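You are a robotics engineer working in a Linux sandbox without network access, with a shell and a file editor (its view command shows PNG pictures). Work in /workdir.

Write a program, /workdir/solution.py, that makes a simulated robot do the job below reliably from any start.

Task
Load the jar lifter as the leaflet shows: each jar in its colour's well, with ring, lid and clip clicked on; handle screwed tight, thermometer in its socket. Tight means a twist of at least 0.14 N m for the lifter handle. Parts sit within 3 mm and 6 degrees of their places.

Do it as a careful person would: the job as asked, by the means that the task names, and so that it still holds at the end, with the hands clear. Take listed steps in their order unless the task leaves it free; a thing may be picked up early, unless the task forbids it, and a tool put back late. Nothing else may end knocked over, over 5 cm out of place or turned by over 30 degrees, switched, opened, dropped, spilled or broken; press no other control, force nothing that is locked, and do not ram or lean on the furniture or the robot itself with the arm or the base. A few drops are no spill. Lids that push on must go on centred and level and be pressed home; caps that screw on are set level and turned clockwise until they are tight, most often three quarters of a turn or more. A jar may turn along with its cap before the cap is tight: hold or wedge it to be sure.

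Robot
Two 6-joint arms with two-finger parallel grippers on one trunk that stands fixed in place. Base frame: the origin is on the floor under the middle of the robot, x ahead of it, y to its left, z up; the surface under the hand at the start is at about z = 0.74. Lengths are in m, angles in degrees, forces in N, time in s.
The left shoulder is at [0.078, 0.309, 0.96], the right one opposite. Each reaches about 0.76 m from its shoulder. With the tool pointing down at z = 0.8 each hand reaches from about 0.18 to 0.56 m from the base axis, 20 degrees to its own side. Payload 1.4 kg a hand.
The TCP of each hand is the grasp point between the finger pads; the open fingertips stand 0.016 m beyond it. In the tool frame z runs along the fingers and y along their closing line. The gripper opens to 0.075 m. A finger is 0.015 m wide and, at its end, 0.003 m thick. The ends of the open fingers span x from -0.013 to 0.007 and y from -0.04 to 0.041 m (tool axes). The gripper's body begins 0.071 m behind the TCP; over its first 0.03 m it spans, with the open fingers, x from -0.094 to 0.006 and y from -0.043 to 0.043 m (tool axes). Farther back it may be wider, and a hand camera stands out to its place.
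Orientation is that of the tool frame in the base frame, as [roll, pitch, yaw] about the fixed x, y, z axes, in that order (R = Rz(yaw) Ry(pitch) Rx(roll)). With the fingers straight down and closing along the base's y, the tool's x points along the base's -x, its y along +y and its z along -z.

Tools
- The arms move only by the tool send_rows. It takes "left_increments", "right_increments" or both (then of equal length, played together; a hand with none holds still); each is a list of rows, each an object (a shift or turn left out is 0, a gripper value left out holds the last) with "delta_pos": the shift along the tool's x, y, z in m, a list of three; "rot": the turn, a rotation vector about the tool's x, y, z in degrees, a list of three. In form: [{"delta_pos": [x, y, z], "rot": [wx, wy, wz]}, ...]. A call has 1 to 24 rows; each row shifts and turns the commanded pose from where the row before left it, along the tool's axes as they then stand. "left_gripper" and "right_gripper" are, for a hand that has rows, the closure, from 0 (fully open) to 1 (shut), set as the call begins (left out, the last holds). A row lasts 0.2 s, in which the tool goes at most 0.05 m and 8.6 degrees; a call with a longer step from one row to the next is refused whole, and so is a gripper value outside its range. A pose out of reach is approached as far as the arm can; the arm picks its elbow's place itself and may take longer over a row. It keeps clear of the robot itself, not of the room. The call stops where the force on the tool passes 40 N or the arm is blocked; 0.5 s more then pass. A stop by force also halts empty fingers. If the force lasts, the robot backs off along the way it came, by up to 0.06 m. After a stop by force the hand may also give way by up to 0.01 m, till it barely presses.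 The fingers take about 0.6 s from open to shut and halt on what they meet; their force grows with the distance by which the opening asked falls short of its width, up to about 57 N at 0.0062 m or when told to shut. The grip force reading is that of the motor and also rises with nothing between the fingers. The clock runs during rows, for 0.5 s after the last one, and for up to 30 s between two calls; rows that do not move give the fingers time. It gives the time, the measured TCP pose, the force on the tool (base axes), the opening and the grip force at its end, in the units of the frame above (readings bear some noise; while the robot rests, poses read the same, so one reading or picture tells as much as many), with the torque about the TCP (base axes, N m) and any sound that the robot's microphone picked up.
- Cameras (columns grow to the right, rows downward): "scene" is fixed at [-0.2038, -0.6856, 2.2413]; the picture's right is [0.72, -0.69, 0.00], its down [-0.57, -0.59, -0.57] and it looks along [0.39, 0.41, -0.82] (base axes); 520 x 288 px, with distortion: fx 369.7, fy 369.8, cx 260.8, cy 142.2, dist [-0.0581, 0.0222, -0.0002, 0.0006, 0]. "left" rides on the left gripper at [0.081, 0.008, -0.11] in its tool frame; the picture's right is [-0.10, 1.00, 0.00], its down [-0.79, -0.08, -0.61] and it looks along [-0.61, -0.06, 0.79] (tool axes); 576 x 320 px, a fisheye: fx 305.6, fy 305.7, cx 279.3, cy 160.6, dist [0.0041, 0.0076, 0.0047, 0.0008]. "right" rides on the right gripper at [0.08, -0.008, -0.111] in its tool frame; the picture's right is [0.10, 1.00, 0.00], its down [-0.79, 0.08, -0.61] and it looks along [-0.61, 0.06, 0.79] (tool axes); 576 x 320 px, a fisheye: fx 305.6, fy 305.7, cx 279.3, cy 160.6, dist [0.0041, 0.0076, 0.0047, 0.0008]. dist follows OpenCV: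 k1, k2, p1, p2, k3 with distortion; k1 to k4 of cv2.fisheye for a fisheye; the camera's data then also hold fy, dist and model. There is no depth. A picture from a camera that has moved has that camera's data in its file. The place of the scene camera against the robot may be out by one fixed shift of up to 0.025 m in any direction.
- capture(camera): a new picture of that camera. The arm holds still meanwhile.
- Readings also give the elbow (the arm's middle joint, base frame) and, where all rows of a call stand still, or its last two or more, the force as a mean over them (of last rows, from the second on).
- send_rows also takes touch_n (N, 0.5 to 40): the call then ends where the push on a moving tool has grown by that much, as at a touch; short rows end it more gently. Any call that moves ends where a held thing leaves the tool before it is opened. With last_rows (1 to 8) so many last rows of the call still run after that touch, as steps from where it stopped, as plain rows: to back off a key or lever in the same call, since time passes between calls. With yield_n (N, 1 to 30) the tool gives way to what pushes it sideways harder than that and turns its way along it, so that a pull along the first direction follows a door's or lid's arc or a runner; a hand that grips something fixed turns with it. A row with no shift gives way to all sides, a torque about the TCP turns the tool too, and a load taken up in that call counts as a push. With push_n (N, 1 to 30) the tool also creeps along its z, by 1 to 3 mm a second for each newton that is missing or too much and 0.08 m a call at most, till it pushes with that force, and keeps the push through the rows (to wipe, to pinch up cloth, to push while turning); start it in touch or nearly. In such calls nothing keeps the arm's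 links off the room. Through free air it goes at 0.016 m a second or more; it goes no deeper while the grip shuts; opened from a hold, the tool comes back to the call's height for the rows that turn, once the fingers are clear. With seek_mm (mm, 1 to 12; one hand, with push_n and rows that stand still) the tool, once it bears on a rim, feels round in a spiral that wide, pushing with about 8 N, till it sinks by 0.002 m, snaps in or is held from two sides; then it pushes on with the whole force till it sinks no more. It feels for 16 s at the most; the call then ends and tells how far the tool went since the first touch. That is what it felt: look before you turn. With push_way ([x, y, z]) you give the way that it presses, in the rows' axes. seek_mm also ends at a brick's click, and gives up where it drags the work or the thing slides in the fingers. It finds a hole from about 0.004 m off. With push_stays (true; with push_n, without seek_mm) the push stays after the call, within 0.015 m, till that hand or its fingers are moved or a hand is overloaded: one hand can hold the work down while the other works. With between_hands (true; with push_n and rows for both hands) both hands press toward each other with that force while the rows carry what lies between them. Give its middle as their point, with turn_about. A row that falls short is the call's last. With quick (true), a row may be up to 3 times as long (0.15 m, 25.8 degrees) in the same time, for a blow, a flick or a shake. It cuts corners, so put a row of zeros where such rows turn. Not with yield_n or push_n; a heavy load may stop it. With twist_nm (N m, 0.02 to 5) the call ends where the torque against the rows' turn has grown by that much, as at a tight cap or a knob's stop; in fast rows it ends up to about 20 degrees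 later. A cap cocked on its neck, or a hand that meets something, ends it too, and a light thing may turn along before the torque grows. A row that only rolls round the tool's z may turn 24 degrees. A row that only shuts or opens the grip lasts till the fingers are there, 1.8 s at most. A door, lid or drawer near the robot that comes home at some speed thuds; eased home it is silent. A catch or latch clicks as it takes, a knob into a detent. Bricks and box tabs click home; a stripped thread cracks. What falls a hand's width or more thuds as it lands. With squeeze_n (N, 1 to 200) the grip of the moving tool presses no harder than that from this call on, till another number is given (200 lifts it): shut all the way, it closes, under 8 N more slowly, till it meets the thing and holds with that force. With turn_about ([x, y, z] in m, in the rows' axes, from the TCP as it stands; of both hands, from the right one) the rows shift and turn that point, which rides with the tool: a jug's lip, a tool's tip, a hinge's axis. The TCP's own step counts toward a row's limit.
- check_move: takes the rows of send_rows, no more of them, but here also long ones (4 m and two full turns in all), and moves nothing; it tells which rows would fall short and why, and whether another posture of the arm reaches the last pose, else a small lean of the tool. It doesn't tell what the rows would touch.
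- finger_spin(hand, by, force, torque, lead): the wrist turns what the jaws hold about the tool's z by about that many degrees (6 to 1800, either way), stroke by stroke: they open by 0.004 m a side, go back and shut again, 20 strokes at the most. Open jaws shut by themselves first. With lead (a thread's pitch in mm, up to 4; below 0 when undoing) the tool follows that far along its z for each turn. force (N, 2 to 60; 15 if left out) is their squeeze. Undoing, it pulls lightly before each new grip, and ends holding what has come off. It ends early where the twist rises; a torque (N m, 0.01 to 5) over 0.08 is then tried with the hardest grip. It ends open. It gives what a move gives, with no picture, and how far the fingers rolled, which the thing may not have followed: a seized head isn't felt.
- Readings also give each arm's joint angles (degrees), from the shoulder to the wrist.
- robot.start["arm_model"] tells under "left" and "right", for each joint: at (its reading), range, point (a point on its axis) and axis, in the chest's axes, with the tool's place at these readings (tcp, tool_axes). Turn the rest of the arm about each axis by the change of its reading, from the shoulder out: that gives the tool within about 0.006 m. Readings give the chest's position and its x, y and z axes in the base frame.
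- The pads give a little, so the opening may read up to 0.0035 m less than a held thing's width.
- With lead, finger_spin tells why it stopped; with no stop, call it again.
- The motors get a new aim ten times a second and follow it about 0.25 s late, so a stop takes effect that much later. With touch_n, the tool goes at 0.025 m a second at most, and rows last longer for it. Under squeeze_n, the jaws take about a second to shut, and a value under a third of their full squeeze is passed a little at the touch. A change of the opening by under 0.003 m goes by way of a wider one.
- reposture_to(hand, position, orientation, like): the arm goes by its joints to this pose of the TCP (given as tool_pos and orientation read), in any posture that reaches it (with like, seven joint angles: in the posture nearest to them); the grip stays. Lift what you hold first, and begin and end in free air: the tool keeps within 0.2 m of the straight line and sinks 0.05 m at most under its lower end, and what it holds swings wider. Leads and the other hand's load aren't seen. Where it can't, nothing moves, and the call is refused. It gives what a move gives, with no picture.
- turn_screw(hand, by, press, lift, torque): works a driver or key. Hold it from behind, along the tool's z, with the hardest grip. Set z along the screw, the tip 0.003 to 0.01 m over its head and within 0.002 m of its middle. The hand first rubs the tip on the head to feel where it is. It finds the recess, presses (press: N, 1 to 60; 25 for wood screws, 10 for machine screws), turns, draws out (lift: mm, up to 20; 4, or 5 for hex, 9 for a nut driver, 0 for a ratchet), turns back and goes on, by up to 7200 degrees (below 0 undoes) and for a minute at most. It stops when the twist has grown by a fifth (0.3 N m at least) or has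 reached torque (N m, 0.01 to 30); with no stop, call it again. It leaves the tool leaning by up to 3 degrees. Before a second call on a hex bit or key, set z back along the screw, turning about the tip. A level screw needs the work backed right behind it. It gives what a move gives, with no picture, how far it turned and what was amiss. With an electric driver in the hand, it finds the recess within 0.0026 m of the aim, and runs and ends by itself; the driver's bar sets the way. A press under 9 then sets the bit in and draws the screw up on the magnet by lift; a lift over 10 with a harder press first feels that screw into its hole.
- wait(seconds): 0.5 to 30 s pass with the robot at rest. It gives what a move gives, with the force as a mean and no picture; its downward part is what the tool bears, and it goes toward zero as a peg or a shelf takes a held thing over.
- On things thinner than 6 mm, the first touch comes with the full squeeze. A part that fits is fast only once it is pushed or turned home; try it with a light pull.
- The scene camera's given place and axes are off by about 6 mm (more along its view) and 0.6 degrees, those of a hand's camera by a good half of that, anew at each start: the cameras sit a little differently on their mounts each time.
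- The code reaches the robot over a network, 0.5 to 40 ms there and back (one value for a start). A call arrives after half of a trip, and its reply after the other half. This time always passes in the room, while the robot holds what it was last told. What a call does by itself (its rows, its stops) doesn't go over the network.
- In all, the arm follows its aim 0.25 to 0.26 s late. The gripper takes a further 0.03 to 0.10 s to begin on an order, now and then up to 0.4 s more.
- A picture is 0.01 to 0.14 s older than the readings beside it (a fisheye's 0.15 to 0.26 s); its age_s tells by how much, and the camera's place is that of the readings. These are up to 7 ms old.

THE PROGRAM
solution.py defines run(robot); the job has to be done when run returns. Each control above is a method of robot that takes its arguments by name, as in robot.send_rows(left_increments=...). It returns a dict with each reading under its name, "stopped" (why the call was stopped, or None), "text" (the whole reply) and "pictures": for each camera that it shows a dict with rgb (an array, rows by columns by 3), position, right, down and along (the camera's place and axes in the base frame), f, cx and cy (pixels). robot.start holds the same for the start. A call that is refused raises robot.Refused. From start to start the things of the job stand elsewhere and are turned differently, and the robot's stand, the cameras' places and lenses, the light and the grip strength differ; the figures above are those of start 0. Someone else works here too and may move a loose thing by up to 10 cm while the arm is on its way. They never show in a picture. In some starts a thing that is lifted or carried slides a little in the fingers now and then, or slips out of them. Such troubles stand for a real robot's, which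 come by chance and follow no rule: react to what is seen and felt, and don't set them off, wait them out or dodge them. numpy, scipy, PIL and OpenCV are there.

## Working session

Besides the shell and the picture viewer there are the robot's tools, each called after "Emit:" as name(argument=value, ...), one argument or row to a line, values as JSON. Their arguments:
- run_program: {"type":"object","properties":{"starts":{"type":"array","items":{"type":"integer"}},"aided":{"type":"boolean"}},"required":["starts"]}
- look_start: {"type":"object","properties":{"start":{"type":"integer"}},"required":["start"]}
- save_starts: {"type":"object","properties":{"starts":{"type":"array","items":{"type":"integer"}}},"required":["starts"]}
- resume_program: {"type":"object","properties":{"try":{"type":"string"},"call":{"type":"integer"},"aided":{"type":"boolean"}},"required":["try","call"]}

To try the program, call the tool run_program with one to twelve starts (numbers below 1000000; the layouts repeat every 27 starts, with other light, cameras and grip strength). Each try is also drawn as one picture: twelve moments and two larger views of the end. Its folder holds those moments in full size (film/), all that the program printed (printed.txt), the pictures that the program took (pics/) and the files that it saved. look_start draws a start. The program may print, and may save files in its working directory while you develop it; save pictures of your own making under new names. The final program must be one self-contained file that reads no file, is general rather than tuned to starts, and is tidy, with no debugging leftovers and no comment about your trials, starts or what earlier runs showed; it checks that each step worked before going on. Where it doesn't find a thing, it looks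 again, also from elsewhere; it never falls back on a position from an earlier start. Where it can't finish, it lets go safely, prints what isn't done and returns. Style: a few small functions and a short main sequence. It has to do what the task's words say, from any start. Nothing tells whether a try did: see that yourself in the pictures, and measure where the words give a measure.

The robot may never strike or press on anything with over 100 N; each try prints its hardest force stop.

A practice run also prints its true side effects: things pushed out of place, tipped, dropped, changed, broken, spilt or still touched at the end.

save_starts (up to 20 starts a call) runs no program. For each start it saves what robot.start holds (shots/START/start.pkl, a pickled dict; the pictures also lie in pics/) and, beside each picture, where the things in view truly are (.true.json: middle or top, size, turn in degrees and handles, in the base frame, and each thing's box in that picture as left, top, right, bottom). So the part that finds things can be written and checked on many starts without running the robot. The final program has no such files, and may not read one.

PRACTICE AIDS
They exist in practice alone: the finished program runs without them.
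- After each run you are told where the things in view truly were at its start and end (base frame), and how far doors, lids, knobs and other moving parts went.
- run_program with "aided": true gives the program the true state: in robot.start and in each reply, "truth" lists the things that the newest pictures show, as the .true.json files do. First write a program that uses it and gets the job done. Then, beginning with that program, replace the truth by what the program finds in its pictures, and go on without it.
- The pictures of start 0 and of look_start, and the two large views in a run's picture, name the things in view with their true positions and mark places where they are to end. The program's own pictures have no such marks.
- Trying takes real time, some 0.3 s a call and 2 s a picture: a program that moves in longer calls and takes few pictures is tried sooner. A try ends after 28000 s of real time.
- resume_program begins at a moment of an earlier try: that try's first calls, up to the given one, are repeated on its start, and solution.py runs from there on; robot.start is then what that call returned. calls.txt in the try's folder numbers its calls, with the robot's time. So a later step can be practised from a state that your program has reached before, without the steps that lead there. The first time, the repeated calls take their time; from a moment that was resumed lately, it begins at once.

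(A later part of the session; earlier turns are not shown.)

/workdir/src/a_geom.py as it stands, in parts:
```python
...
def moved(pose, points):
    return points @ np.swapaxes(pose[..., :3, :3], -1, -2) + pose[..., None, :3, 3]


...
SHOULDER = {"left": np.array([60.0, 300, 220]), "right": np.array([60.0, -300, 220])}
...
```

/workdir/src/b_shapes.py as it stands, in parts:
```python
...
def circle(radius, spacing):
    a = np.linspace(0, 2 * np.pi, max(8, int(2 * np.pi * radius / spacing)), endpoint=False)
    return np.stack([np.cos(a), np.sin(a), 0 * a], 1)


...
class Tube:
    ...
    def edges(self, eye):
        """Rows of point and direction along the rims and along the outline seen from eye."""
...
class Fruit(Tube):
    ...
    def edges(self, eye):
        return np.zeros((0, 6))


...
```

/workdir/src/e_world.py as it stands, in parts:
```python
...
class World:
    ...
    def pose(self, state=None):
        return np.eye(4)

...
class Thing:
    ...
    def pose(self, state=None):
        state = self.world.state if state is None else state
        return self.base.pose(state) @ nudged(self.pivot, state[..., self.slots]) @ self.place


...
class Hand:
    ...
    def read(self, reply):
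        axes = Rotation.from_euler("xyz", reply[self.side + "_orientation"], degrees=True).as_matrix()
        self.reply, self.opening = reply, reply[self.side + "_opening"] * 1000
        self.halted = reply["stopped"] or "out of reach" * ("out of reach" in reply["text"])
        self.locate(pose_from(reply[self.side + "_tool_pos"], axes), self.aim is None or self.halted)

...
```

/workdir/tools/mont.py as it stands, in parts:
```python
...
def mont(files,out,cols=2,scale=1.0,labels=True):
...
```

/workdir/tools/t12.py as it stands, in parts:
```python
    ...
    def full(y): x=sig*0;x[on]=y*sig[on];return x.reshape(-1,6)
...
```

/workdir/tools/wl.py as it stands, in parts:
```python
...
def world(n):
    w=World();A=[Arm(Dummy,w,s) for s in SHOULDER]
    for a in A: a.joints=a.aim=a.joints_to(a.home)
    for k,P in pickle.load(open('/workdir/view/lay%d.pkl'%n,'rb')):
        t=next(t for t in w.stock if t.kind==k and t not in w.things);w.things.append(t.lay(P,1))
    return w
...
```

```bash
cd /workdir && cat src/h_plan.py src/i_look.py src/j_skills.py
```

```text
# ------------------------------------------------------------------------------------- planning

# Where a part can be gripped: height, width, depth beyond the TCP, the lowest height for the fingertips, spin.
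HOLDS = {
    **{jar: [(58, 56, 4, 0, 0)] for jar in JARS},
    "ring": [(2.5, 56, 13, -1, 0)],
    "lid": [(8, 53, 11, 2.5, 0)],
    "clip": [(33, 15, 12, 27.5, 0), (33, 20, 12, 27.5, 90)],
    "handle": [(132, 32, 6, 0, 0), *((height, 14, 12, 0, 0) for height in (105, 85, 60, 35))],
    "thermometer": [(120, 38, 6, 0, 0), *((height, 6, 12, 0, 0) for height in (100, 80, 55))],
}


class Hold:
    """Tool poses, in a part's frame, that grip one place on it: by spin about the part's axis, and by lean."""

    def __init__(self, kind, height, width, depth, floor, spin):
        leans = np.arange(-140, 141, 7.0) if kind in LYING else np.arange(-10, 61, 5.0)
        tools = shift(z=height) @ turn("z", spin) @ turn("y", -leans) @ DOWN @ shift(2, 0, -depth)
        tools = shift(z=(floor - moved(tools, probes(0)[:8])[..., 2].min(1)).clip(0)) @ tools
        points = moved(tools, probes(width + 2))
        fits = np.min([solid.gap(points).min(1) for solid in SHAPES[kind]], 0) > 0
        self.width, self.opening, leans = width, width + (9 if width < 15 else 13), leans[fits]
        self.spins = turn("z", np.arange(0, 360, 180 if kind == "clip" else 6))
        self.tools = self.spins[:, None] @ tools[fits]
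        self.carrying = np.full(len(leans), abs(height - 90) / 50) if kind in LYING else (leans / 40) ** 2
        self.fitting = (leans / 50) ** 2 + (leans < -10) + (np.inf if width < 15 else spin / 300)


@functools.cache
def holds(kind):
    return [Hold(kind, *row) for row in HOLDS[kind]]


Grasp = collections.namedtuple("Grasp", "cost arm hold tool")


def cheapest(options):
    return min(options, key=lambda option: option[0])


def raised(tool, distance):
    """The tool moved upward, but not along its closing line."""
    way = tool[..., 2, :3] * [1, 0, 1]
    return tool @ shift(*np.moveaxis(way, -1, 0) * distance / (size(way) + 1e-9))


def backed(tool):
    """A pose from which the camera has the gripped place in full view."""
    return raised(tool, 30) @ shift(z=-45)


def efforts(arm, tools, opening, prior, skip, berth=0):
    """What it costs to come to each tool pose and to leave it, on top of a prior cost."""
    cost = np.where(tools[..., 2, 2] < 0.1, prior + (tools[..., 2, 1] / 0.4) ** 2, np.inf)
    for stage in (tools, shift(z=35) @ tools, backed(tools)):
        able = np.isfinite(cost)
        cost[able] += arm.strain(stage[able], opening, (arm.other.body, *skip), berth) / 2
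    return cost


def leans_at(part, pose):
    """For each arm and hold, what each lean costs for fitting a part at this pose."""
    return {(arm, hold): efforts(arm, pose @ hold.tools, hold.opening, hold.fitting, [part]).min(0)
            for arm in part.world.arms for hold in holds(part.kind)}


def best_grasp(part, pose, leans=None, skip=()):
    """The cheapest grasp of a part at this pose: for carrying it, or given what each lean costs at its seat."""
    leans = leans or {(arm, hold): hold.carrying for arm in part.world.arms for hold in holds(part.kind)}
    costs = {(arm, hold): efforts(arm, pose @ hold.tools, hold.opening, prior, [part, *skip])
             for (arm, hold), prior in leans.items()}
    return cheapest(Grasp(cost.min(), arm, hold, hold.tools.reshape(-1, 4, 4)[cost.argmin()])
                    for (arm, hold), cost in costs.items())


def spun(arm, pose):
    """What it costs to let go of the held part at a pose, and the pose with the spin that makes it easiest."""
    poses = pose @ holds(arm.held.kind)[0].spins
    cost = efforts(arm, poses @ inverse(arm.grasp()), arm.opening + 11, 0, [arm.held], -2)
    return cost.min(), poses[cost.argmin()]


def free_places(part):
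    """Poses for a part on free stretches of the table."""
    x, y, yaw = part.world.random.uniform([280, -450, 0], [620, 450, 360], (1000, 3)).T
    poses = shift(x, y) @ turn("z", yaw) @ LYING.get(part.kind, np.eye(4))
    room = part.world.gaps(moved(poses, thinned(part.skin, 15)), (part,), floor=-99).min(1)
    return poses[room > 35]


class Seat:
    """The place of a part on its base; entry is how far above it the two begin to overlap."""

    def __init__(self, name, kind, base, place, entry):
        self.name, self.kind, self.base, self.place, self.entry = name, kind, base, place, entry

    def pose(self):
        return self.base.pose() @ self.place

    def error(self, part):
        """How far a part is from the seat: sideways, upward, and in tilt."""
        off = inverse(self.pose()) @ part.pose()
        return np.array([size(off[:2, 3]), off[2, 3], angle(size(off[:2, 2]), off[2, 2])])


# --------------------------------------------------------------------------------- looking round

# Where the left hand goes to see its half of the table: x, y, z, yaw, tilt.
LOOKOUTS = np.array([(400, 70, 220, -15, 8), (250, 140, 250, -20, -3), (220, 380, 250, 15, -3),
                     (400, 440, 240, 20, 3), (470, 250, 220, -5, 10)])


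def overview(world, stray):
    """Pictures of the whole table, from the lookouts or from places some way off them."""
    for arm in world.arms:
        for x, y, z, yaw, tilt in LOOKOUTS + stray * world.random.uniform([0, -50, 0, -20, 0], [50, 50, 20, 20, 12], (5, 5)):
            tool = shift(x, y * arm.sign, z) @ turn("z", yaw * arm.sign) @ turn("y", -tilt) @ DOWN
            if np.isfinite(arm.strain(tool[None], 75, berth=10)):
                arm.travel(tool, 0)
                yield arm.picture()
        arm.travel(arm.home)


def survey(world):
    """Find everything that stands on the table; look again from elsewhere while something is missing."""
    sought = [thing for thing in world.stock if thing.base is world]
    for stray in (0.3, 1, 1):
        finder = Finder(world, list(overview(world, stray)))
        for thing in list(sought):
            if finder.find(thing):
                sought.remove(thing)
            elif thing in world.things and thing is not world.lifter:
                world.things.remove(thing)
        if not sought:
            return


def circle_lifter(arm, views):
    """View the lifter from these distances, yaws and tilts."""
    lifter = arm.world.lifter
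    for n, (distance, yaw, tilt) in enumerate(views):
        away = spot(lifter.pose()) - SHOULDER[arm.side]
        tilts = tilt + np.clip((size(away[:2]) - 470) / 4, 0, 30) + np.arange(0, 30, 5)
        tools = shift(*spot(lifter.pose()) + [0, 0, 30]) @ turn("z", angle(away[1], away[0]) + yaw) @ turn("y", -tilts) @ DOWN @ shift(z=-distance)
        arm.travel(tools[np.isfinite(arm.strain(tools, 75)).argmax()], 75 * (n % 2))
        picture = arm.picture()
        arm.fit_fingers(picture)
        if not sight(picture, lifter):
            raise Setback("the lifter is not where it was")


def calibrate(world):
    """Find the lifter and learn both arms' errors on it; the last view shows that it has stayed put."""
    for arm in world.arms:
        arm.travel(arm.home)
    found = (p for p in overview(world, 0.3) if Finder(world, [p]).find(world.lifter, 25))
    picture = next(found, None)
    if not picture:
        raise Setback("the lifter is nowhere to be seen")
    first = next(arm for arm in world.arms if arm.side == picture.hand.side)
    views = [(170, 0, 10), (130, 40, 8), (130, -40, 8), (130, 0, 30), (190, -15, -8), (100, 0, 3)]
    for arm, count in ((first, 6), (first.other, 6), (first, 1)):
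        circle_lifter(arm, views[:count])
        arm.travel(arm.home)


def watch(arm, *things):
    """Look at these things, and see that they and their neighbours are where they should be."""
    picture, world = arm.picture(), arm.world
    near = [t for t in world.loose() if t not in things and size(spot(t.pose()) - spot(arm.pose())) < 200]
    for thing in (*things, *near):
        if sight(picture, thing) is False and thing.base is world:
            before = thing.pose()
            found = Finder(world, [picture], spot(before)[:2] + [[-260], [260]]).find(thing)
            if not found and thing in things or size(moved(thing.pose() - before, thing.skin)).max() > 12:
                raise Setback(f"the {thing.kind} is not where it was")


def viewpoints(arm, points, things):
    """Free tool poses whose cameras see the first of some points, and the share of them all that each sees."""
    arm.grip(0)
    picture, away = arm.picture(), points[0] - SHOULDER[arm.side]
    yaw, tilt, aside, ahead, far = arm.world.random.uniform([-80, -10, -38, 15, 170], [80, 50, 38, 35, 380], (1500, 5)).T
    in_view = spot(arm.lens) + spot(turn("y", -ahead) @ turn("x", aside) @ shift(z=far))
    tools = shift(*points[0]) @ turn("z", angle(away[1], away[0]) + yaw) @ turn("y", -tilt) @ DOWN @ shift(*-in_view.T)
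    tools = tools[arm.strain(tools, 0, berth=15) < 1][:300]
    seen = lookup(picture.free, picture.project(moved(inverse(tools @ arm.lens), points)))
    screens = [t for t in arm.world.things if t not in (arm.body, *things) and size(spot(t.pose()) - points[0]) < 300]
    seen &= np.reshape([arm.world.unhidden(points, eye, screens) for eye in spot(tools @ arm.lens)], seen.shape) > 0
    if not seen[:, 0].any():
        raise Setback(f"the {arm.side} hand finds no place to look from")
    return tools[seen[:, 0]], seen[seen[:, 0]].mean(1)


def observe(arm, foot, things):
    """Look at a rod that stands over its seat from two places that are far apart."""
    tools, shares = viewpoints(arm, foot + np.vstack([between([0, 0, 0], [0, 0, 100], 10), 50 * circle(1, 1) - [0, 0, 8]]), things)
    rays = spot(tools @ arm.lens) - foot
    squares = size(rays)[:, None, None] ** 2
    worth = (np.eye(3) * squares - rays[:, None] * rays[..., None]) * (300 * shares[:, None, None] / squares) ** 2
    doubt = np.trace(inverse(worth[:, None] + worth + np.eye(3) / 100)[..., :2, :2], 0, 2, 3)
    ranking = doubt.min(1).argsort()
    for _ in range(2):
        chosen = next((n for n in ranking if arm.route(tools[n], 0) is not None), 0)
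        arm.travel(tools[chosen])
        arm.look(*things)
        ranking = doubt[chosen].argsort()


# --------------------------------------------------------------------------------------- handling


def pick(part, grasp):
    arm, width = grasp.arm, grasp.hold.width
    arm.other.travel(arm.other.home)
    arm.travel(backed(part.pose() @ grasp.tool), grasp.hold.opening)
    watch(arm, part)
    arm.glide(raised(part.pose() @ grasp.tool, 20 if part.extent < 45 or width < 15 else 33))
    watch(arm, part)
    arm.glide(part.pose() @ grasp.tool, 4)
    arm.settle(part.pose() @ grasp.tool, [1.3, 1.3, 0.8, 2, 2, 3], tries=5)
    arm.look(part)
    arm.grip(0, 20 if part.kind == "ring" else 200)
    if abs(arm.opening + 1 - width) > 3.5:
        raise Setback(f"the fingers missed the {part.kind}")
    centring = shift(y=-(inverse(arm.pose()) @ part.pose() @ grasp.tool)[1, 3])
    arm.held = part.put(arm, arm.pose() @ centring @ inverse(arm.pose()) @ part.pose(), [1.5, 0.4, 1.5, 1.5, 3, 1.5], arm.pose())
    arm.glide(shift(z=45) @ arm.pose(), 5)
    arm.look(part)


def release(arm, base, pose):
    arm.send([arm.joints + arm.droop])
    arm.grip(min(75, arm.opening + 11))
    part, arm.held = arm.held.put(base, pose, 1), None
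    arm.glide(raised(arm.pose(), 30), 5)
    arm.glide(arm.pose() @ shift(z=-45))
    return part


def put_down(arm, leans=None):
    """Set the held part on the table, where it is easy to take up again at these leans."""
    part = arm.held
    places = (place for place in map(functools.partial(spun, arm), free_places(part)) if place[0] < 3)
    options = [(cost / 3 + min(9, best_grasp(part, pose, leans).cost if leans else 0), pose)
               for cost, pose in itertools.islice(places, 40)]
    pose = cheapest(options)[1]
    arm.travel(shift(z=35) @ pose @ inverse(arm.grasp()))
    watch(arm, part)
    arm.glide(shift(z=-1) @ pose @ inverse(arm.grasp()), 3, free=False)
    release(arm, arm.world, shift(*spot(part.pose() - pose)[:2]) @ pose)
    watch(arm, part.lay(part.pose(), 5))
```

```bash
cd /workdir && cat exp/dev.py exp/common.py; echo ------; cat exp/p4.py; echo ------; cat exp/p1.py
```

```text
# ---- dev tail
import pickle, sys, traceback, copyreg, time, gzip
np.set_printoptions(precision=1,suppress=True,linewidth=200,floatmode='fixed',legacy='1.25')
FRUITS={k:v[0] for k,v in JARS.items()}
KIND={'jar lifter':'lifter','bottled plum jar':'plum jar','bottled apricot jar':'apricot jar','bottled gooseberry jar':'gooseberry jar','rubber ring':'ring','bottling lid':'lid','spring clip':'clip','lifter handle':'handle','bottling thermometer':'thermometer','ring board':'board','drilled block':'block'}
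def true_pose(t):
    c=np.array(t['centre'])*1000-[0,0,TABLE];k=KIND[t['name']]
    return shift(*c)@turn('z',t['yaw'])@turn('x',t['tilt'] if k in('handle','thermometer') and t['tilt']>60 else 0)@shift(z=-t['size'][2]*500)
def objects(w): return [w]+w.arms+[a.body for a in w.arms]+[a.fingers for a in w.arms]+w.things[:1]+w.stock
def freeze(w):
    O=objects(w);ids={id(o):i for i,o in enumerate(O)}
    A=[{k:(ids.get(id(v)) if k=='held' else v) for k,v in vars(a).items() if k not in('robot','world','body','fingers','reply')} for a in w.arms]
    T=[{k:(ids.get(id(v),0) if k=='base' else v) for k,v in vars(t).items() if k not in('world','solids','skin')} for t in O[3:]]
    return dict(state=w.state,cov=w.cov,arms=A,all=T,known=[ids[id(t)] for t in w.things],rng=w.random.bit_generator.state)
def unfreeze(d,robot):
    w=World();A=[Arm(robot,w,s) for s in SHOULDER];O=objects(w)
    for a,v in zip(A,d['arms']): vars(a).update(v);a.held=O[v['held']] if v['held'] else None;a.body.solids=gripper(round(a.opening))
    for t,v in zip(O[3:],d['all']): vars(t).update(v);t.base=O[v['base']]
    w.state,w.cov,w.things=d['state'],d['cov'],[O[i] for i in d['known']];w.random.bit_generator.state=d['rng'];return w
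def nm(a):
    if isinstance(a,Thing): return a.kind+('%d'%(a.world.stock.index(a)%3) if a.kind in('ring','lid','clip') else '')
    if isinstance(a,Hand): return a.side[0].upper()
    if isinstance(a,Picture): return 'pic'+nm(a.hand)
    if isinstance(a,Grasp): return '<%s w%d lean%.0f c%.1f>'%(nm(a.arm),a.hold.width,angle(-a.tool[2,0],-a.tool[2,2]),a.cost)
    if isinstance(a,Seat): return '['+a.name+']'
    if isinstance(a,np.ndarray): return str(spot(a).round().astype(int)) if a.shape==(4,4) else str(a) if a.size<9 else '..'
    if isinstance(a,(list,tuple)): return '('+' '.join(map(nm,a))+')' if len(a)<6 else '..'
    return '%.2f'%a if isinstance(a,float) else str(a) if isinstance(a,(int,str,bool,np.bool_,type(None))) else ''
def traced(f):
    def g(*a,**k):
        say('>',f.__name__,*map(nm,a))
        try: r=f(*a,**k)
        except Setback as e:
            if not hasattr(e,'told'): e.told=1;say('SETBACK',f.__name__,e)
            raise
        if r is not None: say('<',f.__name__,nm(r))
        return r
    return g
def instrument():
    G=globals()
    for n in 'calibrate survey pick put_down observe align insert screw rake recover halfway release lower inspect peck stroke clear_way'.split():
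        if n in G: G[n]=traced(G[n])
    find,sight0,init=Finder.find,sight,Match.__init__;last=[0]
    def init2(s,*a): init(s,*a);last[0]=s
    def find2(s,t,*a): r=find(s,t,*a);say('find',nm(t),r,'%.2f'%last[0].merit if last[0] else '',terr(t,SPY.all[-200:]) if r else '');return r
    def sight2(p,t):
        b=t.pose();r=sight0(p,t);m=last[0]
        if m.seen>.1: say(' see',nm(p.hand),nm(t),r,'m%.2f c%.2f s%.2f z%.1f'%(m.merit,m.colour,m.seen,size(m.z)),step_between(b,t.pose())[:5],terr(t))
        return r
    pinit=Picture.__init__
    def pinit2(s,data,hand):
        pickle.dump(dict(freeze(hand.world),cam=hand.side,pic=data,truth=SPY.truth),gzip.open('snap%04d.pkl'%SPY.n,'wb',1));pinit(s,data,hand)
    Picture.__init__=pinit2
    Finder.find,G['sight'],Match.__init__=find2,sight2,init2
class Spy:
    def __init__(s,robot):
        global SPY;SPY=s;s.r=robot;s.start=robot.start;s.Refused=robot.Refused;s.n=0;s.truth=robot.start.get('truth',[]);s.all=list(s.truth);s.w=None;s.t=0;s.log=[]
    def __getattr__(s,name):
        def call(**kw):
            r=getattr(s.r,name)(**kw);s.n+=1;s.t=r.get('time',s.t)
            if name=='capture':
                s.truth=r.get('truth') or [];s.all+=s.truth
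            else:
                s.log.append((s.n,kw,{k:v for k,v in r.items() if k not in('pictures','truth')}))
                odd=[l for l in r['text'].split('\n') if 'out of reach' in l or not l.startswith(('left','right','chest','time','stops so'))]
                if odd or r['stopped']: say('  !!',r['stopped'],odd)
            return r
        return call
def say(*a): print('[%d]'%SPY.n,' '.join(' '.join('%.2f'%x if isinstance(x,float) else str(x) for x in a).split(' ')).replace('True','T').replace('False','F').replace('   ',' ').replace('  ',' ').replace('  ',' ').replace('[ ','['),file=open('log.txt','a'))
def terr(th,truth=None):
    T=[t for t in (truth or SPY.truth) if KIND.get(t['name'])==th.kind]
    if not T: return nm(th.pose())
    c=spot(th.pose()@shift(z=T[0]['size'][2]*500));t=min(T,key=lambda t:size(np.array(t['centre'])*1000-[0,0,TABLE]-c));p=np.array(t['centre'])*1000-[0,0,TABLE]
    return 'err%s at%s t%s/%.1f y%.0f'%(c-p,p.round().astype(int),t['tilt'],np.degrees(np.arccos(min(1,th.pose()[2,2]))),t['yaw'])
def from_truth(w,spread=2.):
    TT=[]
    for t in SPY.all[::-1]:
        if t['name'] in KIND and not any(o['name']==t['name'] and np.allclose(o['centre'],t['centre'],atol=0.02) for o in TT): TT.append(t)
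    for t in TT:
        k=KIND[t['name']];rod=k in('handle','thermometer');P=true_pose(t)
        if any(o.kind==k and size(spot(o.pose())-spot(P))<20 for o in w.things): continue
        w.things.append(Thing(w,k).put(w,P,[.3,.3,.05,.02,.02,.4] if k=='lifter' else [spread,spread,1,1,1,1] if rod else [spread,spread,.1,.05,.05,1.5 if k in('clip','block','board') else .01],P@shift(z=100*rod)))
def run(robot):
    instrument()
    try: main(Spy(robot))
    except Exception as e: say(traceback.format_exc()[-700:]);print(repr(e))
    pickle.dump(SPY.log,open('log.pkl','wb'));say('cpu',time.process_time())
def rel(part,seat): 
    e=step_between(seat,part.pose());return e
def start(robot):
    for _ in range(4):
        w=World();robot.w=w;A=[Arm(robot,w,s) for s in SHOULDER]
        try: calibrate(w);break
        except Setback as e: say('SETBACK',e)
    survey(w);return w
------
def ft(a): return np.array(a.reply.get(a.side+'_mean force',a.reply[a.side+'_force'])),np.array(a.reply[a.side+'_torque'])*100
def fetch(w,seat):
    for n in range(6):
      try:
        part=w.loose([seat.kind])[0];to_seat=leans_at(part,seat.pose());g=best_grasp(part,part.pose(),to_seat);least=min(c.min() for c in to_seat.values());say('direct',nm(g),least)
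        if g.cost<least+1+n/2: pick(part,g);return g.arm
        g=best_grasp(part,part.pose())
        if not np.isfinite(g.cost): return None
        pick(part,g);put_down(g.arm,to_seat)
      except Setback as e:
        for a in w.arms:
            if a.held: a.held.put(w,a.held.pose(),1);w.things.remove(a.held);a.held=None
            a.glide(shift(z=30)@a.pose());a.travel(a.home)
        survey(w)
def main(robot):
    w=start(robot);pickle.dump([(t.kind,t.pose()) for t in w.loose()],open('lay.pkl','wb'));L=w.lifter
    for seat in Seat('handle','handle',L,shift(z=25.2),10),Seat('thermometer','thermometer',L,shift(*SOCKET,25),17):
        a=fetch(w,seat)
        if not a: continue
        part=a.held;o=a.other;spin=inverse(seat.pose())@spun(a,seat.pose())[1];S=lambda up=0:seat.pose()@spin@shift(z=up);tool=lambda up:S(up)@inverse(a.grasp());T=[L,part];E=seat.entry
        a.travel(tool(E+25));a.glide(tool(E+10),4);w.fade(part.slots,[1,.1,1,.3,2,.3]);a.look(*T)
        observe(o,spot(S(E)),T)
        for n in range(10):
            off=shift(*(1.3*circle(1,1)[3*n%8] if n>1 else (0,0)))
            for k in range(5):
                moves=a.settle(a.frames_at(a.dipped(a.joints_to(off@tool(E)),-5))[6],[.45,.45,3,2.5,2.5,8],a.grasp(),6)
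                if k and not moves: break
                a.look(*T);o.look(*T);say('HOVER',moves,rel(part,S()))
            a.follow(a.dipped(a.joints,np.linspace(2,rel(part,S(E))[2]+6,6)),free=False);say('DOWN',spot(off)[:2],rel(part,S()),*ft(a));o.look(*T);say('DOWN seen',rel(part,S()))
            if rel(part,S())[2]<E-3: break
            if part.kind=='handle' and n%3==1:
                for ang in (15,30,45): a.glide(S(E-5)@turn('z',-ang)@inverse(a.grasp()),3,free=False);say('TURN',rel(part,S()),*ft(a))
                o.look(*T);a.glide(shift(z=8)@a.pose(),1,free=False);o.look(*T);say('PULL',rel(part,S()),*ft(a))
                if rel(part,S())[2]<E+1.5: break
            a.follow([a.dipped(a.joints,-8)])
        else: return
        if part.kind=='handle':
            for up in(0,-6): a.glide(tool(up),1,free=False);say('DOWN',up,rel(part,S()),*ft(a))
        if part.kind=='thermometer':
            for up in(6,0,-6,-12,-18): a.glide(tool(up),1,free=False);say('DOWN',up,rel(part,S()),*ft(a))
            o.look(*T);say('seen',rel(part,S()))
        up=rel(part,S())[2];a.send([a.joints+a.droop]);a.grip(50);g=inverse(part.pose())@a.pose();a.held=None;part.put(L,part.pose(),[1,1,2,1,1,.01]);o.look(*T);say('RELEASED',rel(part,S()))
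        if part.kind=='handle':
            for n in range(14):
                g0=S(up)@turn('z',25)@g;a.glide(g0,6);a.settle(g0,[1,1,2,2,2,4],tries=4);a.grip(0,12);out=[]
                for ang in range(10,-60,-15): a.glide(S(up-1)@turn('z',ang)@g,5,free=False);out.append(int(ft(a)[1][2]))
                say('STROKE',out,ft(a)[0],a.reply[a.side+'_finger_force']);a.send([a.joints+a.droop]);a.grip(50);o.look(*T);up=rel(part,S())[2];say('UP',up)
                if sorted(np.abs(out))[-3]>14: break
        a.glide(shift(z=40)@a.pose());o.travel(o.home);a.travel(a.home)
------
SURVEY=[((200,330,260),15,-3),((420,400,280),10,12),((520,250,260),-5,22),((480,80,260),-15,23),((280,130,260),-25,-3)]
GRIPS={**{f:(58,4,56) for f in FRUITS},'ring':(2.5,13,56),'lid':(8,11,53),'clip':(33,12,15)}
def grasps(kind):
    h,d,_=GRIPS[kind];tilts=np.arange(-10,46,5.)
    G=shift(z=h)@turn('z',np.arange(0,360,180 if kind=='clip' else 15))[:,None]@turn('y',-tilts)@DOWN@shift(2,0,-d)
    low=moved(G,finger(1,0)[0])[...,2].min(-1);floor={'ring':-1,'lid':2.5,'clip':27.5}.get(kind,0)
    return shift(z=(floor-low).clip(0))@G,(tilts/40)**2
def view(arm,target,dist,yaw,tilt):
    R=turn('z',yaw)@turn('y',-tilt)@DOWN
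    return shift(*target)@R@shift(0,0,-dist)
def setup(robot,survey=True):
    w=World();robot.w=w;A=[Arm(robot,w,s) for s in SHOULDER];from_truth(w);L=next(t for t in w.things if t.kind=='lifter')
    for a in A: a.travel(a.home)
    for a in A:
        s=a.sign
        for i,((x,y,z),yaw,tilt) in enumerate(SURVEY):
            a.travel(shift(x,y*s,z)@turn('z',yaw*s)@turn('y',-tilt)@DOWN,0);p=a.picture();from_truth(w)
            if i in(1,2): a.fit_fingers(p)
            if i>2: sight(p,L)
        c=spot(L.pose());hd=angle(*(c-SHOULDER[a.side])[1::-1]);t0=np.clip((size((c-SHOULDER[a.side])[:2])-470)/4,0,30)
        for i,(d,yaw,tilt) in enumerate([(170,0,10),(120,40,8),(110,-40,8),(120,0,30),(80,0,3)]):
            T=view(a,c+[0,0,30],d,hd+yaw,t0+tilt)
            if np.isfinite(a.strain(T[None],75)[0]):
                a.travel(T,75);p=a.picture();sight(p,L)
                if i in(1,2): a.fit_fingers(p)
        a.travel(a.home)
    return w,A,L
def ease(a,pose,G,op,lift,skip=()):
    T=pose@G;skip=(a.other.body,*skip)
    return np.maximum(a.strain(T,op,skip),a.strain(shift(z=lift)@T,op,skip))
def pick(a,part,g,width,op=None,squeeze=200):
    op=op or width+14
    a.travel(shift(z=60)@part.pose()@g,op);say(a.look(part),terr(part))
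    a.glide(shift(z=32 if part.kind in FRUITS else 15)@part.pose()@g);say(a.look(part),terr(part))
    a.glide(part.pose()@g,4);ok=a.settle(part.pose()@g,[1.3,1.3,.8,2,2,3]);say('settled',ok,step_between(a.pose(),part.pose()@g))
    a.look(part);before=a.pose()
    a.grip(0,squeeze);say('gripped',a.opening,a.reply[a.side+'_finger_force'],step_between(before,a.pose()))
    rel=inverse(a.pose())@part.pose();rel[1,3]-=(rel@g)[1,3]
    part.put(a,a.pose()@rel,[1.5,.4,1.5,1.5,3,1.5],a.pose());a.held=part
    a.glide(shift(z=50)@a.pose(),5);say(a.look(part),terr(part),'inhand',a.world.state[part.slots],a.opening)
def rel(part,seat): return step_between(seat,part.pose())
def main(robot):
    w,A,L=setup(robot);jar=None
    for kinds,z,entry in((FRUITS,12,16),(['ring'],70.6,12),(['lid'],72,11),(['clip'],62,27)):
        opts=[]
        for part in [t for t in w.things if t.kind in kinds]:
            G,cost=grasps(part.kind);width=GRIPS[part.kind][2]
            base,local=(jar,shift(z=z)) if jar else (L,shift(*WELLS[FRUITS[part.kind]],z))
            for a in A:
                c=ease(a,part.pose(),G,width+14,60)+ease(a,base.pose()@local,G,width+8,entry+25).min(0)+cost
                if not jar: c=c+size(spot(base.pose()@local)-SHOULDER['right'])/100
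                i=np.unravel_index(c.argmin(),c.shape);opts.append((c[i],a,part,G[i],base,local,i))
        c,a,part,g,base,local,i=min(opts,key=lambda o:o[0]);say('PLAN',part.kind,a.side,c,i)
        if not np.isfinite(c): break
        pick(a,part,g,width,squeeze=20 if part.kind=='ring' else 200)
        inh=lambda:inverse(a.pose())@part.pose()
        S=turn('z',np.arange(0,360,180 if part.kind=='clip' else 10));c=ease(a,base.pose()@local,S@inverse(inh()),width+8,entry+25,(part,));spin=S[c.argmin()]
        seat=lambda up=0:base.pose()@local@spin@shift(z=up)
        a.travel(seat(entry+25)@inverse(inh()));T=[L]+([jar] if jar else [])+[part]
        say(a.look(*T),terr(part),rel(part,seat()))
        a.glide(seat(entry+3)@inverse(inh()),4)
        for k in range(8):
            if k: a.settle(seat(entry+3)@inverse(inh()),[.5,.5,1.5,1.5,1.5,3],inh(),1)
            b=rel(part,seat());s=a.look(*T);say(s,'pred',b,'seen',rel(part,seat()))
            if k>2 and size(rel(part,seat())[:2])<.6: break
        say(terr(part),'|',terr(base))
        for up in np.arange(entry-1,-6,-4):
            a.glide(seat(up)@inverse(inh()),1,free=False);say('down',up,rel(part,seat()),a.reply[a.side+'_mean force'])
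        a.look(L);say(terr(part),rel(part,seat()))
        for F in (3,6,10,15,20,25) if jar else (3,):
            a.send(np.linspace(a.aim,a.push([0,0,-F],spot(part.pose())),4)[1:]);say('push',F,rel(part,seat()),a.reply[a.side+'_mean force'])
        a.send(np.linspace(a.aim,a.joints+a.droop,4)[1:]);a.look(L);say(terr(part),rel(part,seat()))
        a.grip(width+10);a.held=None;part.put(base,base.pose()@local,[.7,.7,3 if jar else .2,1,1,.01]);a.glide(shift(z=45)@a.pose());say(a.look(*T),terr(part),'|',terr(base),rel(part,base.pose()@local))
        jar=jar or part;a.travel(a.home)
```

```bash
cd /workdir && ls tools; cat tools/core.py tools/wl.py tools/g1.py tools/mk2.sh tools/lg.sh tools/par.sh; cat tools/mock2.py
```

```text
aims.py
core.py
crops.py
d3.py
dims.py
dims2.py
f1.py
f2.py
f3.py
f4.py
feas.py
fing.py
fing2.py
fing3.py
fing4.py
g1.py
g2.py
kin.py
kin2.py
lay.py
lg.sh
lif.py
mk2.sh
mock.py
mock2.py
mont.py
par.sh
pics.py
pl.py
plotlay.py
see.py
t1.py
t10.py
t11.py
t12.py
t13.py
t14.py
t2.py
t3.py
t4.py
t5.py
t6.py
t7.py
t8.py
t9.py
tr.py
u1.py
u2.py
u3.py
u4.py
u5.py
vis.py
wl.py
import glob,sys,os,pickle,time
os.environ['OMP_NUM_THREADS']=os.environ['OPENBLAS_NUM_THREADS']='1'
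sys.path.insert(0,'/workdir/tools')
from mont import mont
for _f in sorted(glob.glob('/workdir/src/[a-y]_*.py')): exec(compile(open(_f).read(),_f,'exec'))
cv2.setNumThreads(1)
np.set_printoptions(precision=2,suppress=True,linewidth=200)
exec(open('/workdir/exp/dev.py').read())
def draw(m,w=None,zoom=320,text=''):
    px=m.pixels(m.points)[0]
    if len(px)==0: return np.zeros((zoom,zoom,3),'u1')
    c=(px.min(0)+px.max(0))/2;w=w or max(np.ptp(px,axis=0).max()*1.15+10,40);s=zoom/w
    im=cv2.warpAffine(m.picture.data['rgb'][...,::-1].copy(),np.array([[-s,0,zoom/2+s*c[0]],[0,-s,zoom/2+s*c[1]]]),(zoom,zoom),flags=cv2.INTER_CUBIC)
    g=m.trust*np.exp(-m.miss**2/2) if hasattr(m,'miss') and len(m.miss)==len(px) else np.zeros(len(px))
    for p,k in zip(px,g): cv2.circle(im,tuple(np.round((zoom/2-s*(p-c))*16).astype(int)),14,(0,255,0) if k>.5 else (255,0,0),-1,cv2.LINE_AA,4)
    cv2.putText(im,'%s e%.2f c%.2f s%.2f z%.1f'%(text,m.edge,m.colour,m.seen,size(m.z)),(2,12),0,0.42,(0,255,255),1)
    return im

class Dummy:
    start=pickle.load(open('/workdir/shots/0/start.pkl','rb'))
def thaw(f):
    d=pickle.load(gzip.open(f))
    if 'all' in d: w=unfreeze(d,Dummy)
    else:
        w=World();A=[Arm(Dummy,w,s) for s in SHOULDER]
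        for t in d['things']: t['kind']+=' jar'*(t['kind']+' jar' in JARS)
        w.things=w.things[1:]+[Thing(w,t['kind']) for t in d['things'][2:]];O=[w]+w.arms+w.things
        for a,v in zip(A,d['arms']): vars(a).update(v);a.held=O[v['held']] if v['held'] else None;a.body.solids=gripper(round(a.opening))
        for t,v in zip(w.things,d['things']): vars(t).update(v);t.base=O[v['base']]
        w.state,w.cov=d['state'],d['cov'];w.lifter=next(t for t in w.things if t.kind=='lifter')
    a=w.arms[d['cam']=='right'];return w,a,Picture(d['pic'],a),d['truth']
def snap(run,n): return thaw('/workdir/runs/%s/snap%04d.pkl'%(run,n))
def snaps(run): return sorted(int(f[-8:-4]) for f in glob.glob('/workdir/runs/%s/snap*.pkl'%run))
exec(open('/workdir/tools/core.py').read())
LAYS=sorted(int(f.split('lay')[-1][:-4]) for f in glob.glob('/workdir/view/lay[0-9]*.pkl'))
def world(n):
    w=World();A=[Arm(Dummy,w,s) for s in SHOULDER]
    for a in A: a.joints=a.aim=a.joints_to(a.home)
    for k,P in pickle.load(open('/workdir/view/lay%d.pkl'%n,'rb')):
        t=next(t for t in w.stock if t.kind==k and t not in w.things);w.things.append(t.lay(P,1))
    return w
def rad(t): return min(size((spot(t.pose()@shift(z=125*(t.kind in LYING)))-s)[:2]) for s in SHOULDER.values())
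exec(open('/workdir/tools/wl.py').read())
for n in map(int,sys.argv[1:]):
    w=world(n);out=[]
    for t in w.loose(HOLDS):
        m=lambda skip:min(c.min() for c in leans_at(t,t.pose(),'carrying',skip).values())
        c=m([t])
        if c>2.5 or t.kind in LYING:
            s='%s r%d %.1f'%(t.kind[:5],rad(t),c)
            if not np.isfinite(c):
                s+=' loose %.1f all %.1f'%(m(w.loose(HOLDS)),m(w.loose()))
            out.append(s)
    print(n,' | '.join(out))
#!/bin/bash
# mock on layouts, print condensed logs
cd /workdir; printf '%s\n' "$@" | xargs -P2 -I{} sh -c "timeout ${T:-280} python3 tools/mock2.py {} > /tmp/mockout{} 2>&1"
for n in "$@"; do echo "== $(tail -1 /tmp/mockout$n)"; grep -E "${G:-direct|pick|SETBACK|Error|cpu|observe}" /tmp/mock$n/log.txt | cut -c1-${C:-110} | head -${H:-14}; done
#!/bin/bash
# lg.sh RUN from to [exclude-regex]
awk -F'[][]' -v a=${2:-0} -v b=${3:-99999} '{if($2~/^[0-9]+$/)n=$2+0; if(n>=a&&n<=b)print}' /workdir/runs/$1/log.txt | grep -Ev "${4:-^\[[0-9]*\] *(see|find)}" | cut -c1-${C:-140}
#!/bin/bash
# par.sh script args... : run script once per arg, two at a time, output in order
s=$1;shift;d=$(mktemp -d);printf '%s\n' "$@" | xargs -P2 -I{} sh -c "python3 $s {} > $d/{} 2>&1";for a in "$@";do cat $d/$a;done;rm -r $d
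# logic test: layout known, vision always agrees, fingers stop on the part. mock2.py N
import os,sys;sys.path.insert(0,'/workdir/tools')
from mock import *
def build(n,d):
    m=Mock(n);os.system('rm -rf '+d);os.makedirs(d);os.chdir(d);g={};exec(compile(open('/workdir/solution.py').read(),'/workdir/solution.py','exec'),g)
    lay=pickle.load(open('/workdir/view/lay%d.pkl'%n,'rb'))
    def survey(w):
        if w.lifter in w.things: return
        for k,P in lay:
            t=next(t for t in w.stock if t.kind==k and t not in w.things);w.things.append(t.lay(P,1))
    g.update(calibrate=lambda w:None,survey=survey,sight=lambda p,t:True,freeze=lambda w:{})
    ins=g['instrument']
    def instrument(): ins();g['sight']=lambda p,t:True
    g['instrument']=instrument;rows=m.send_rows;m.width={}
    def send_rows(**kw):
        r=rows(**kw);w=g['SPY'].w
        for a in w.arms:
            if kw.get(a.side+'_gripper')==1:
                y=np.arange(-37,37,.5)
                for z in (8,12,15):
                    p=g['moved'](a.pose(),np.c_[0*y-2,y,0*y+z]);r[a.side+'_opening']=max(r[a.side+'_opening'],*[(t.gap(g['moved'](np.linalg.inv(t.pose()),p))<0).sum()/2000 for t in w.things if t.kind in g['HOLDS']])
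        return r
    m.send_rows=send_rows;return m,g
if __name__=='__main__':
    m,g=build(int(sys.argv[1]),'/tmp/mock'+sys.argv[1]);g['run'](m);print('mock',sys.argv[1],m.n,m.r['time'])
```

```bash
cd /workdir && cat tools/mock.py tools/tr.py tools/see.py tools/plotlay.py; ls runs; ls view | head -60
```

```text
# kinematic stand-in for the robot (with joint deadband): catches crashes and refused rows before a real run
import os;os.environ['OMP_NUM_THREADS']=os.environ['OPENBLAS_NUM_THREADS']='1'
import sys,pickle,numpy as np
from scipy.spatial.transform import Rotation as Ro
G={};exec(open('/workdir/src/a_geom.py').read(),G)
B=np.array([0.3, 0.75, 0.3, 0.4, 0.3, 0.3])
class Mock:
    class Refused(Exception): pass
    def __init__(s,n):
        sys.path.insert(0,'/workdir/tools');from lay import things
        s.start=pickle.load(open(f'/workdir/shots/{n}/start.pkl','rb'));s.start['truth']=things(n);s.r=dict(s.start,text='time');s.n=s.pics=0;s.r['left_mean force']=s.r['right_mean force']=[0,0,0];s.r['stopped']=s.start['stopped']=None;s.start.pop('time');s.cmd={};s.q={}
        for h in('left','right'):
            T=G['shift'](*np.array(s.r[h+'_tool_pos'])*1000-[0,0,740]);T[:3,:3]=Ro.from_euler('xyz',s.r[h+'_orientation'],degrees=True).as_matrix();s.cmd[h]=T;s.q[h]=G['joints_for'](h,T)
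    def send_rows(s,**kw):
        s.r=dict(s.r);s.n+=1
        for h in('left','right'):
            rows=kw.get(h+'_increments')
            if rows is None: continue
            assert 1<=len(rows)<=24
            TT=[]
            for r in rows:
                d,w=r.get('delta_pos',[0]*3),r.get('rot',[0]*3);assert np.linalg.norm(d)<=.05 and np.linalg.norm(w)<=8.6,r
                M=np.eye(4);M[:3,3]=np.array(d)*1000;M[:3,:3]=Ro.from_rotvec(w,degrees=True).as_matrix();s.cmd[h]=s.cmd[h]@M;TT.append(s.cmd[h])
            for a in G['joints_for'](h,np.array(TT)): s.q[h]=s.q[h].clip(a-B,a+B)
            T=G['frames'](h,s.q[h])[6]
            s.r[h+'_tool_pos']=list((T[:3,3]+[0,0,740])/1000);s.r[h+'_orientation']=list(Ro.from_matrix(T[:3,:3]).as_euler('xyz',degrees=True));s.r['time']+=.5+.2*len(rows)
            if h+'_gripper' in kw: assert 0<=kw[h+'_gripper']<=1;s.r[h+'_opening']=.075*(1-kw[h+'_gripper'])
        return s.r
    def wait(s,seconds): s.n+=1;return s.r
    def capture(s,camera):
        s.n+=1;s.pics+=1;k=1 if camera=='left' else -1;C=G['frames'](camera,s.q[camera])[6]@G['shift'](80.3,7.9*k,-110.8)@G['turn']('z',90+5.6*k)@G['turn']('x',-37.74)
        return dict(s.start,pictures={camera:dict(s.start['pictures'][camera],position=(C[:3,3]+[0,0,740])/1000,right=C[:3,0],down=C[:3,1],along=C[:3,2],rgb=s.start['pictures'][camera]['rgb']*0+90)})
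if __name__=='__main__':
    m=Mock(int(sys.argv[1]));os.system('rm -rf /tmp/mock');os.makedirs('/tmp/mock');os.chdir('/tmp/mock');g={};exec(compile(open('/workdir/solution.py').read(),'/workdir/solution.py','exec'),g);g['run'](m);print('mock ok',m.n,m.r['time'])
exec(open('/workdir/tools/core.py').read())
run,name=sys.argv[1:3];last=None
for n in snaps(run):
    for t in pickle.load(gzip.open('/workdir/runs/%s/snap%04d.pkl'%(run,n)))['truth']:
        if name in t['name']:
            s='%d %d %d y%.0f t%s'%(*(np.array(t['centre'])*1000-[0,0,740]).round(),t['yaw'],t['tilt'])
            if s!=last: print('[%d]'%n,s,end=' | ')
            last=s
print()
# see.py RUN n:kind[,kind] ...   (n: alone = whole picture)  -> view/a.png
from core import *
ims=[];Z=int(os.environ.get('Z',330))
for arg in sys.argv[1:]:
    if ':' not in arg: run=arg;continue
    n,kinds=arg.split(':');n=str(min(k for k in snaps(run) if k>=int(n)));w,a,p,T=snap(run,int(n))
    if not kinds:
        im=cv2.resize(p.data['rgb'][::-1,::-1,::-1],(2*Z,Z),interpolation=cv2.INTER_CUBIC);cv2.putText(im,n,(2,12),0,0.42,(0,255,255),1);ims+=[im[:,:Z],im[:,Z:]];continue
    for k in kinds.split(','):
        th=min([t for t in w.things if t.kind==k or k=='jar' and t.kind in FRUITS],key=lambda t:size(spot(t.pose())-spot(a.pose()))+1e3*(t is a.body))
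        m=Match(p,th);ims.append(draw(m,zoom=Z,text=n));b=th.pose()
        if m.edge>.36: m.accept()
        print(n,'e%.2f c%.2f s%.2f'%(m.edge,m.colour,m.seen),terr(th,T),'moved',step_between(b,th.pose()))
mont(ims,'view/a.png',min(len(ims),1980//Z))
import sys; sys.path.insert(0,'tools')
from lay import things
from mont import mont
import cv2,numpy as np
ims=[]
S=380
def P(x,y): return (int(250-y*S),int(370-x*S))
for s in range(27):
    im=np.full((370,500,3),255,np.uint8)
    for sy in (0.3,-0.3):
        cv2.circle(im,P(0.06,sy),4,(0,0,0),-1); cv2.circle(im,P(0.06,sy),int(0.48*S),(200,200,200),1)
    for t in things(s):
        x,y,z=t['centre'];n=t['name'];a=np.radians(t['yaw']);d=np.array([np.cos(a),np.sin(a)])
        if n=='jar lifter': cv2.circle(im,P(x,y),int(.1*S),(120,120,120),2); cv2.line(im,P(x,y),P(x+.1*d[0],y+.1*d[1]),(0,0,0),1)
        elif 'jar' in n: cv2.circle(im,P(x,y),int(.028*S),(130,0,100) if 'plum' in n else (0,140,255) if 'apri' in n else (0,180,0),-1)
        elif 'lid' in n: cv2.circle(im,P(x,y),int(.026*S),(0,220,220),-1)
        elif 'rubber' in n: cv2.circle(im,P(x,y),int(.026*S),(0,0,255),2)
        elif 'clip' in n: cv2.line(im,P(x-.032*d[0],y-.032*d[1]),P(x+.032*d[0],y+.032*d[1]),(255,0,0),5)
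        elif 'therm' in n or 'handle' in n:
            d=np.array([d[1],-d[0]])
            L=t['size'][2]/2;c=(0,0,0) if 'handle' in n else (255,0,255)
            cv2.line(im,P(x-L*d[0],y-L*d[1]),P(x+L*d[0],y+L*d[1]),c,2); cv2.circle(im,P(x+L*d[0],y+L*d[1]),5,c,-1)
            cv2.putText(im,str(t['tilt']),P(x,y),0,0.4,c,1)
    cv2.putText(im,str(s),(5,20),0,0.7,(0,0,0),2); cv2.rectangle(im,(0,0),(499,369),(0,0,0),1)
    ims.append(im)
mont(ims[:16],'view/a.png',4,1.0);mont(ims[16:],'view/b.png',4,1.0)
002_start1
004_start0
005_start0
006_start14
006_start2
006_start22
006_start5
007_start14
008_start14
008_start3
009_start1
009_start11
009_start15
009_start24
009_start6
009_start8
010_start2
010_start20
010_start7
010_start9
011_start2
011_start20
011_start7
012_start7
013_start19
013_start2
013_start7
014_start19
014_start2
014_start7
015_start0
015_start13
015_start9
016_start27
016_start31
016_start39
016_start40
016_start41
016_start42
016_start43
016_start44
016_start45
016_start48
016_start49
016_start53
017_start11
017_start21
017_start23
017_start25
018_start1
018_start13
018_start21
018_start24
018_start3
018_start5
019_start10
019_start20
019_start25
019_start6
019_start8
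020_start25
021_start25
022_start18
a.png
b.png
cal.pkl
cal2.pkl
fits.pkl
kin.pkl
lay0.pkl
lay1.pkl
lay10.pkl
lay11.pkl
lay12.pkl
lay13.pkl
lay14.pkl
lay15.pkl
lay16.pkl
lay17.pkl
lay18.pkl
lay19.pkl
lay2.pkl
lay20.pkl
lay21.pkl
lay22.pkl
lay23.pkl
lay24.pkl
lay25.pkl
lay26.pkl
lay3.pkl
lay4.pkl
lay5.pkl
lay6.pkl
lay7.pkl
lay8.pkl
lay9.pkl
lay_a.png
lay_b.png
lif.pkl
mounts.pkl
r4.png
r5.png
tints.pkl
wood.pkl
```

View /workdir/start0/pics/000_scene.png

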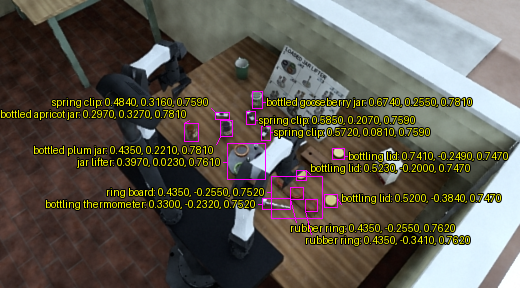

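```bash
cd /workdir && cat > tools/plot2.py <<'EOF'
exec(open('/workdir/tools/wl.py').read())
COL=dict(grey=(170,170,170),green=(0,180,0),orange=(0,140,255),apricot=(0,140,255),purple=(130,0,100),red=(0,0,255),gold=(0,210,210),black=(0,0,0),steel=(255,120,0),brown=(60,100,150),any=(90,90,90),glass=(230,220,200))
def plot(w,title,S=.36):
    P=lambda p:np.c_[240-p[:,1]*S,330-p[:,0]*S].round().astype(np.int32)
    im=np.full((320,480,3),255,np.uint8)
    for s in SHOULDER.values():
        c=tuple(P(s[None])[0].tolist());cv2.circle(im,c,4,(0,0,0),-1)
        for r in(480,650): cv2.circle(im,c,int(r*S),(220,220,220),1)
    for t in sorted(w.things,key=lambda t:t.pose()[2,3]):
        if t.kind=='hand':continue
        for s in t.solids: cv2.fillConvexPoly(im,cv2.convexHull(P(moved(t.pose(),np.vstack([s.skin,s.edges(np.ones(3))[:,:3]])))),COL[s.paint] if t.kind!='shelf' else (235,235,235))
    cv2.putText(im,str(title),(5,20),0,0.7,(0,0,0),2);cv2.rectangle(im,(0,0),(479,319),(0,0,0),1);return im
if __name__=='__main__': mont([plot(world(int(n)),n) for n in sys.argv[1:]],'view/a.png',4,1.0)
EOF
python3 tools/plot2.py $(seq 0 15); cp view/a.png view/b.png; python3 tools/plot2.py $(seq 16 26)
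```

```text
(no output)
```

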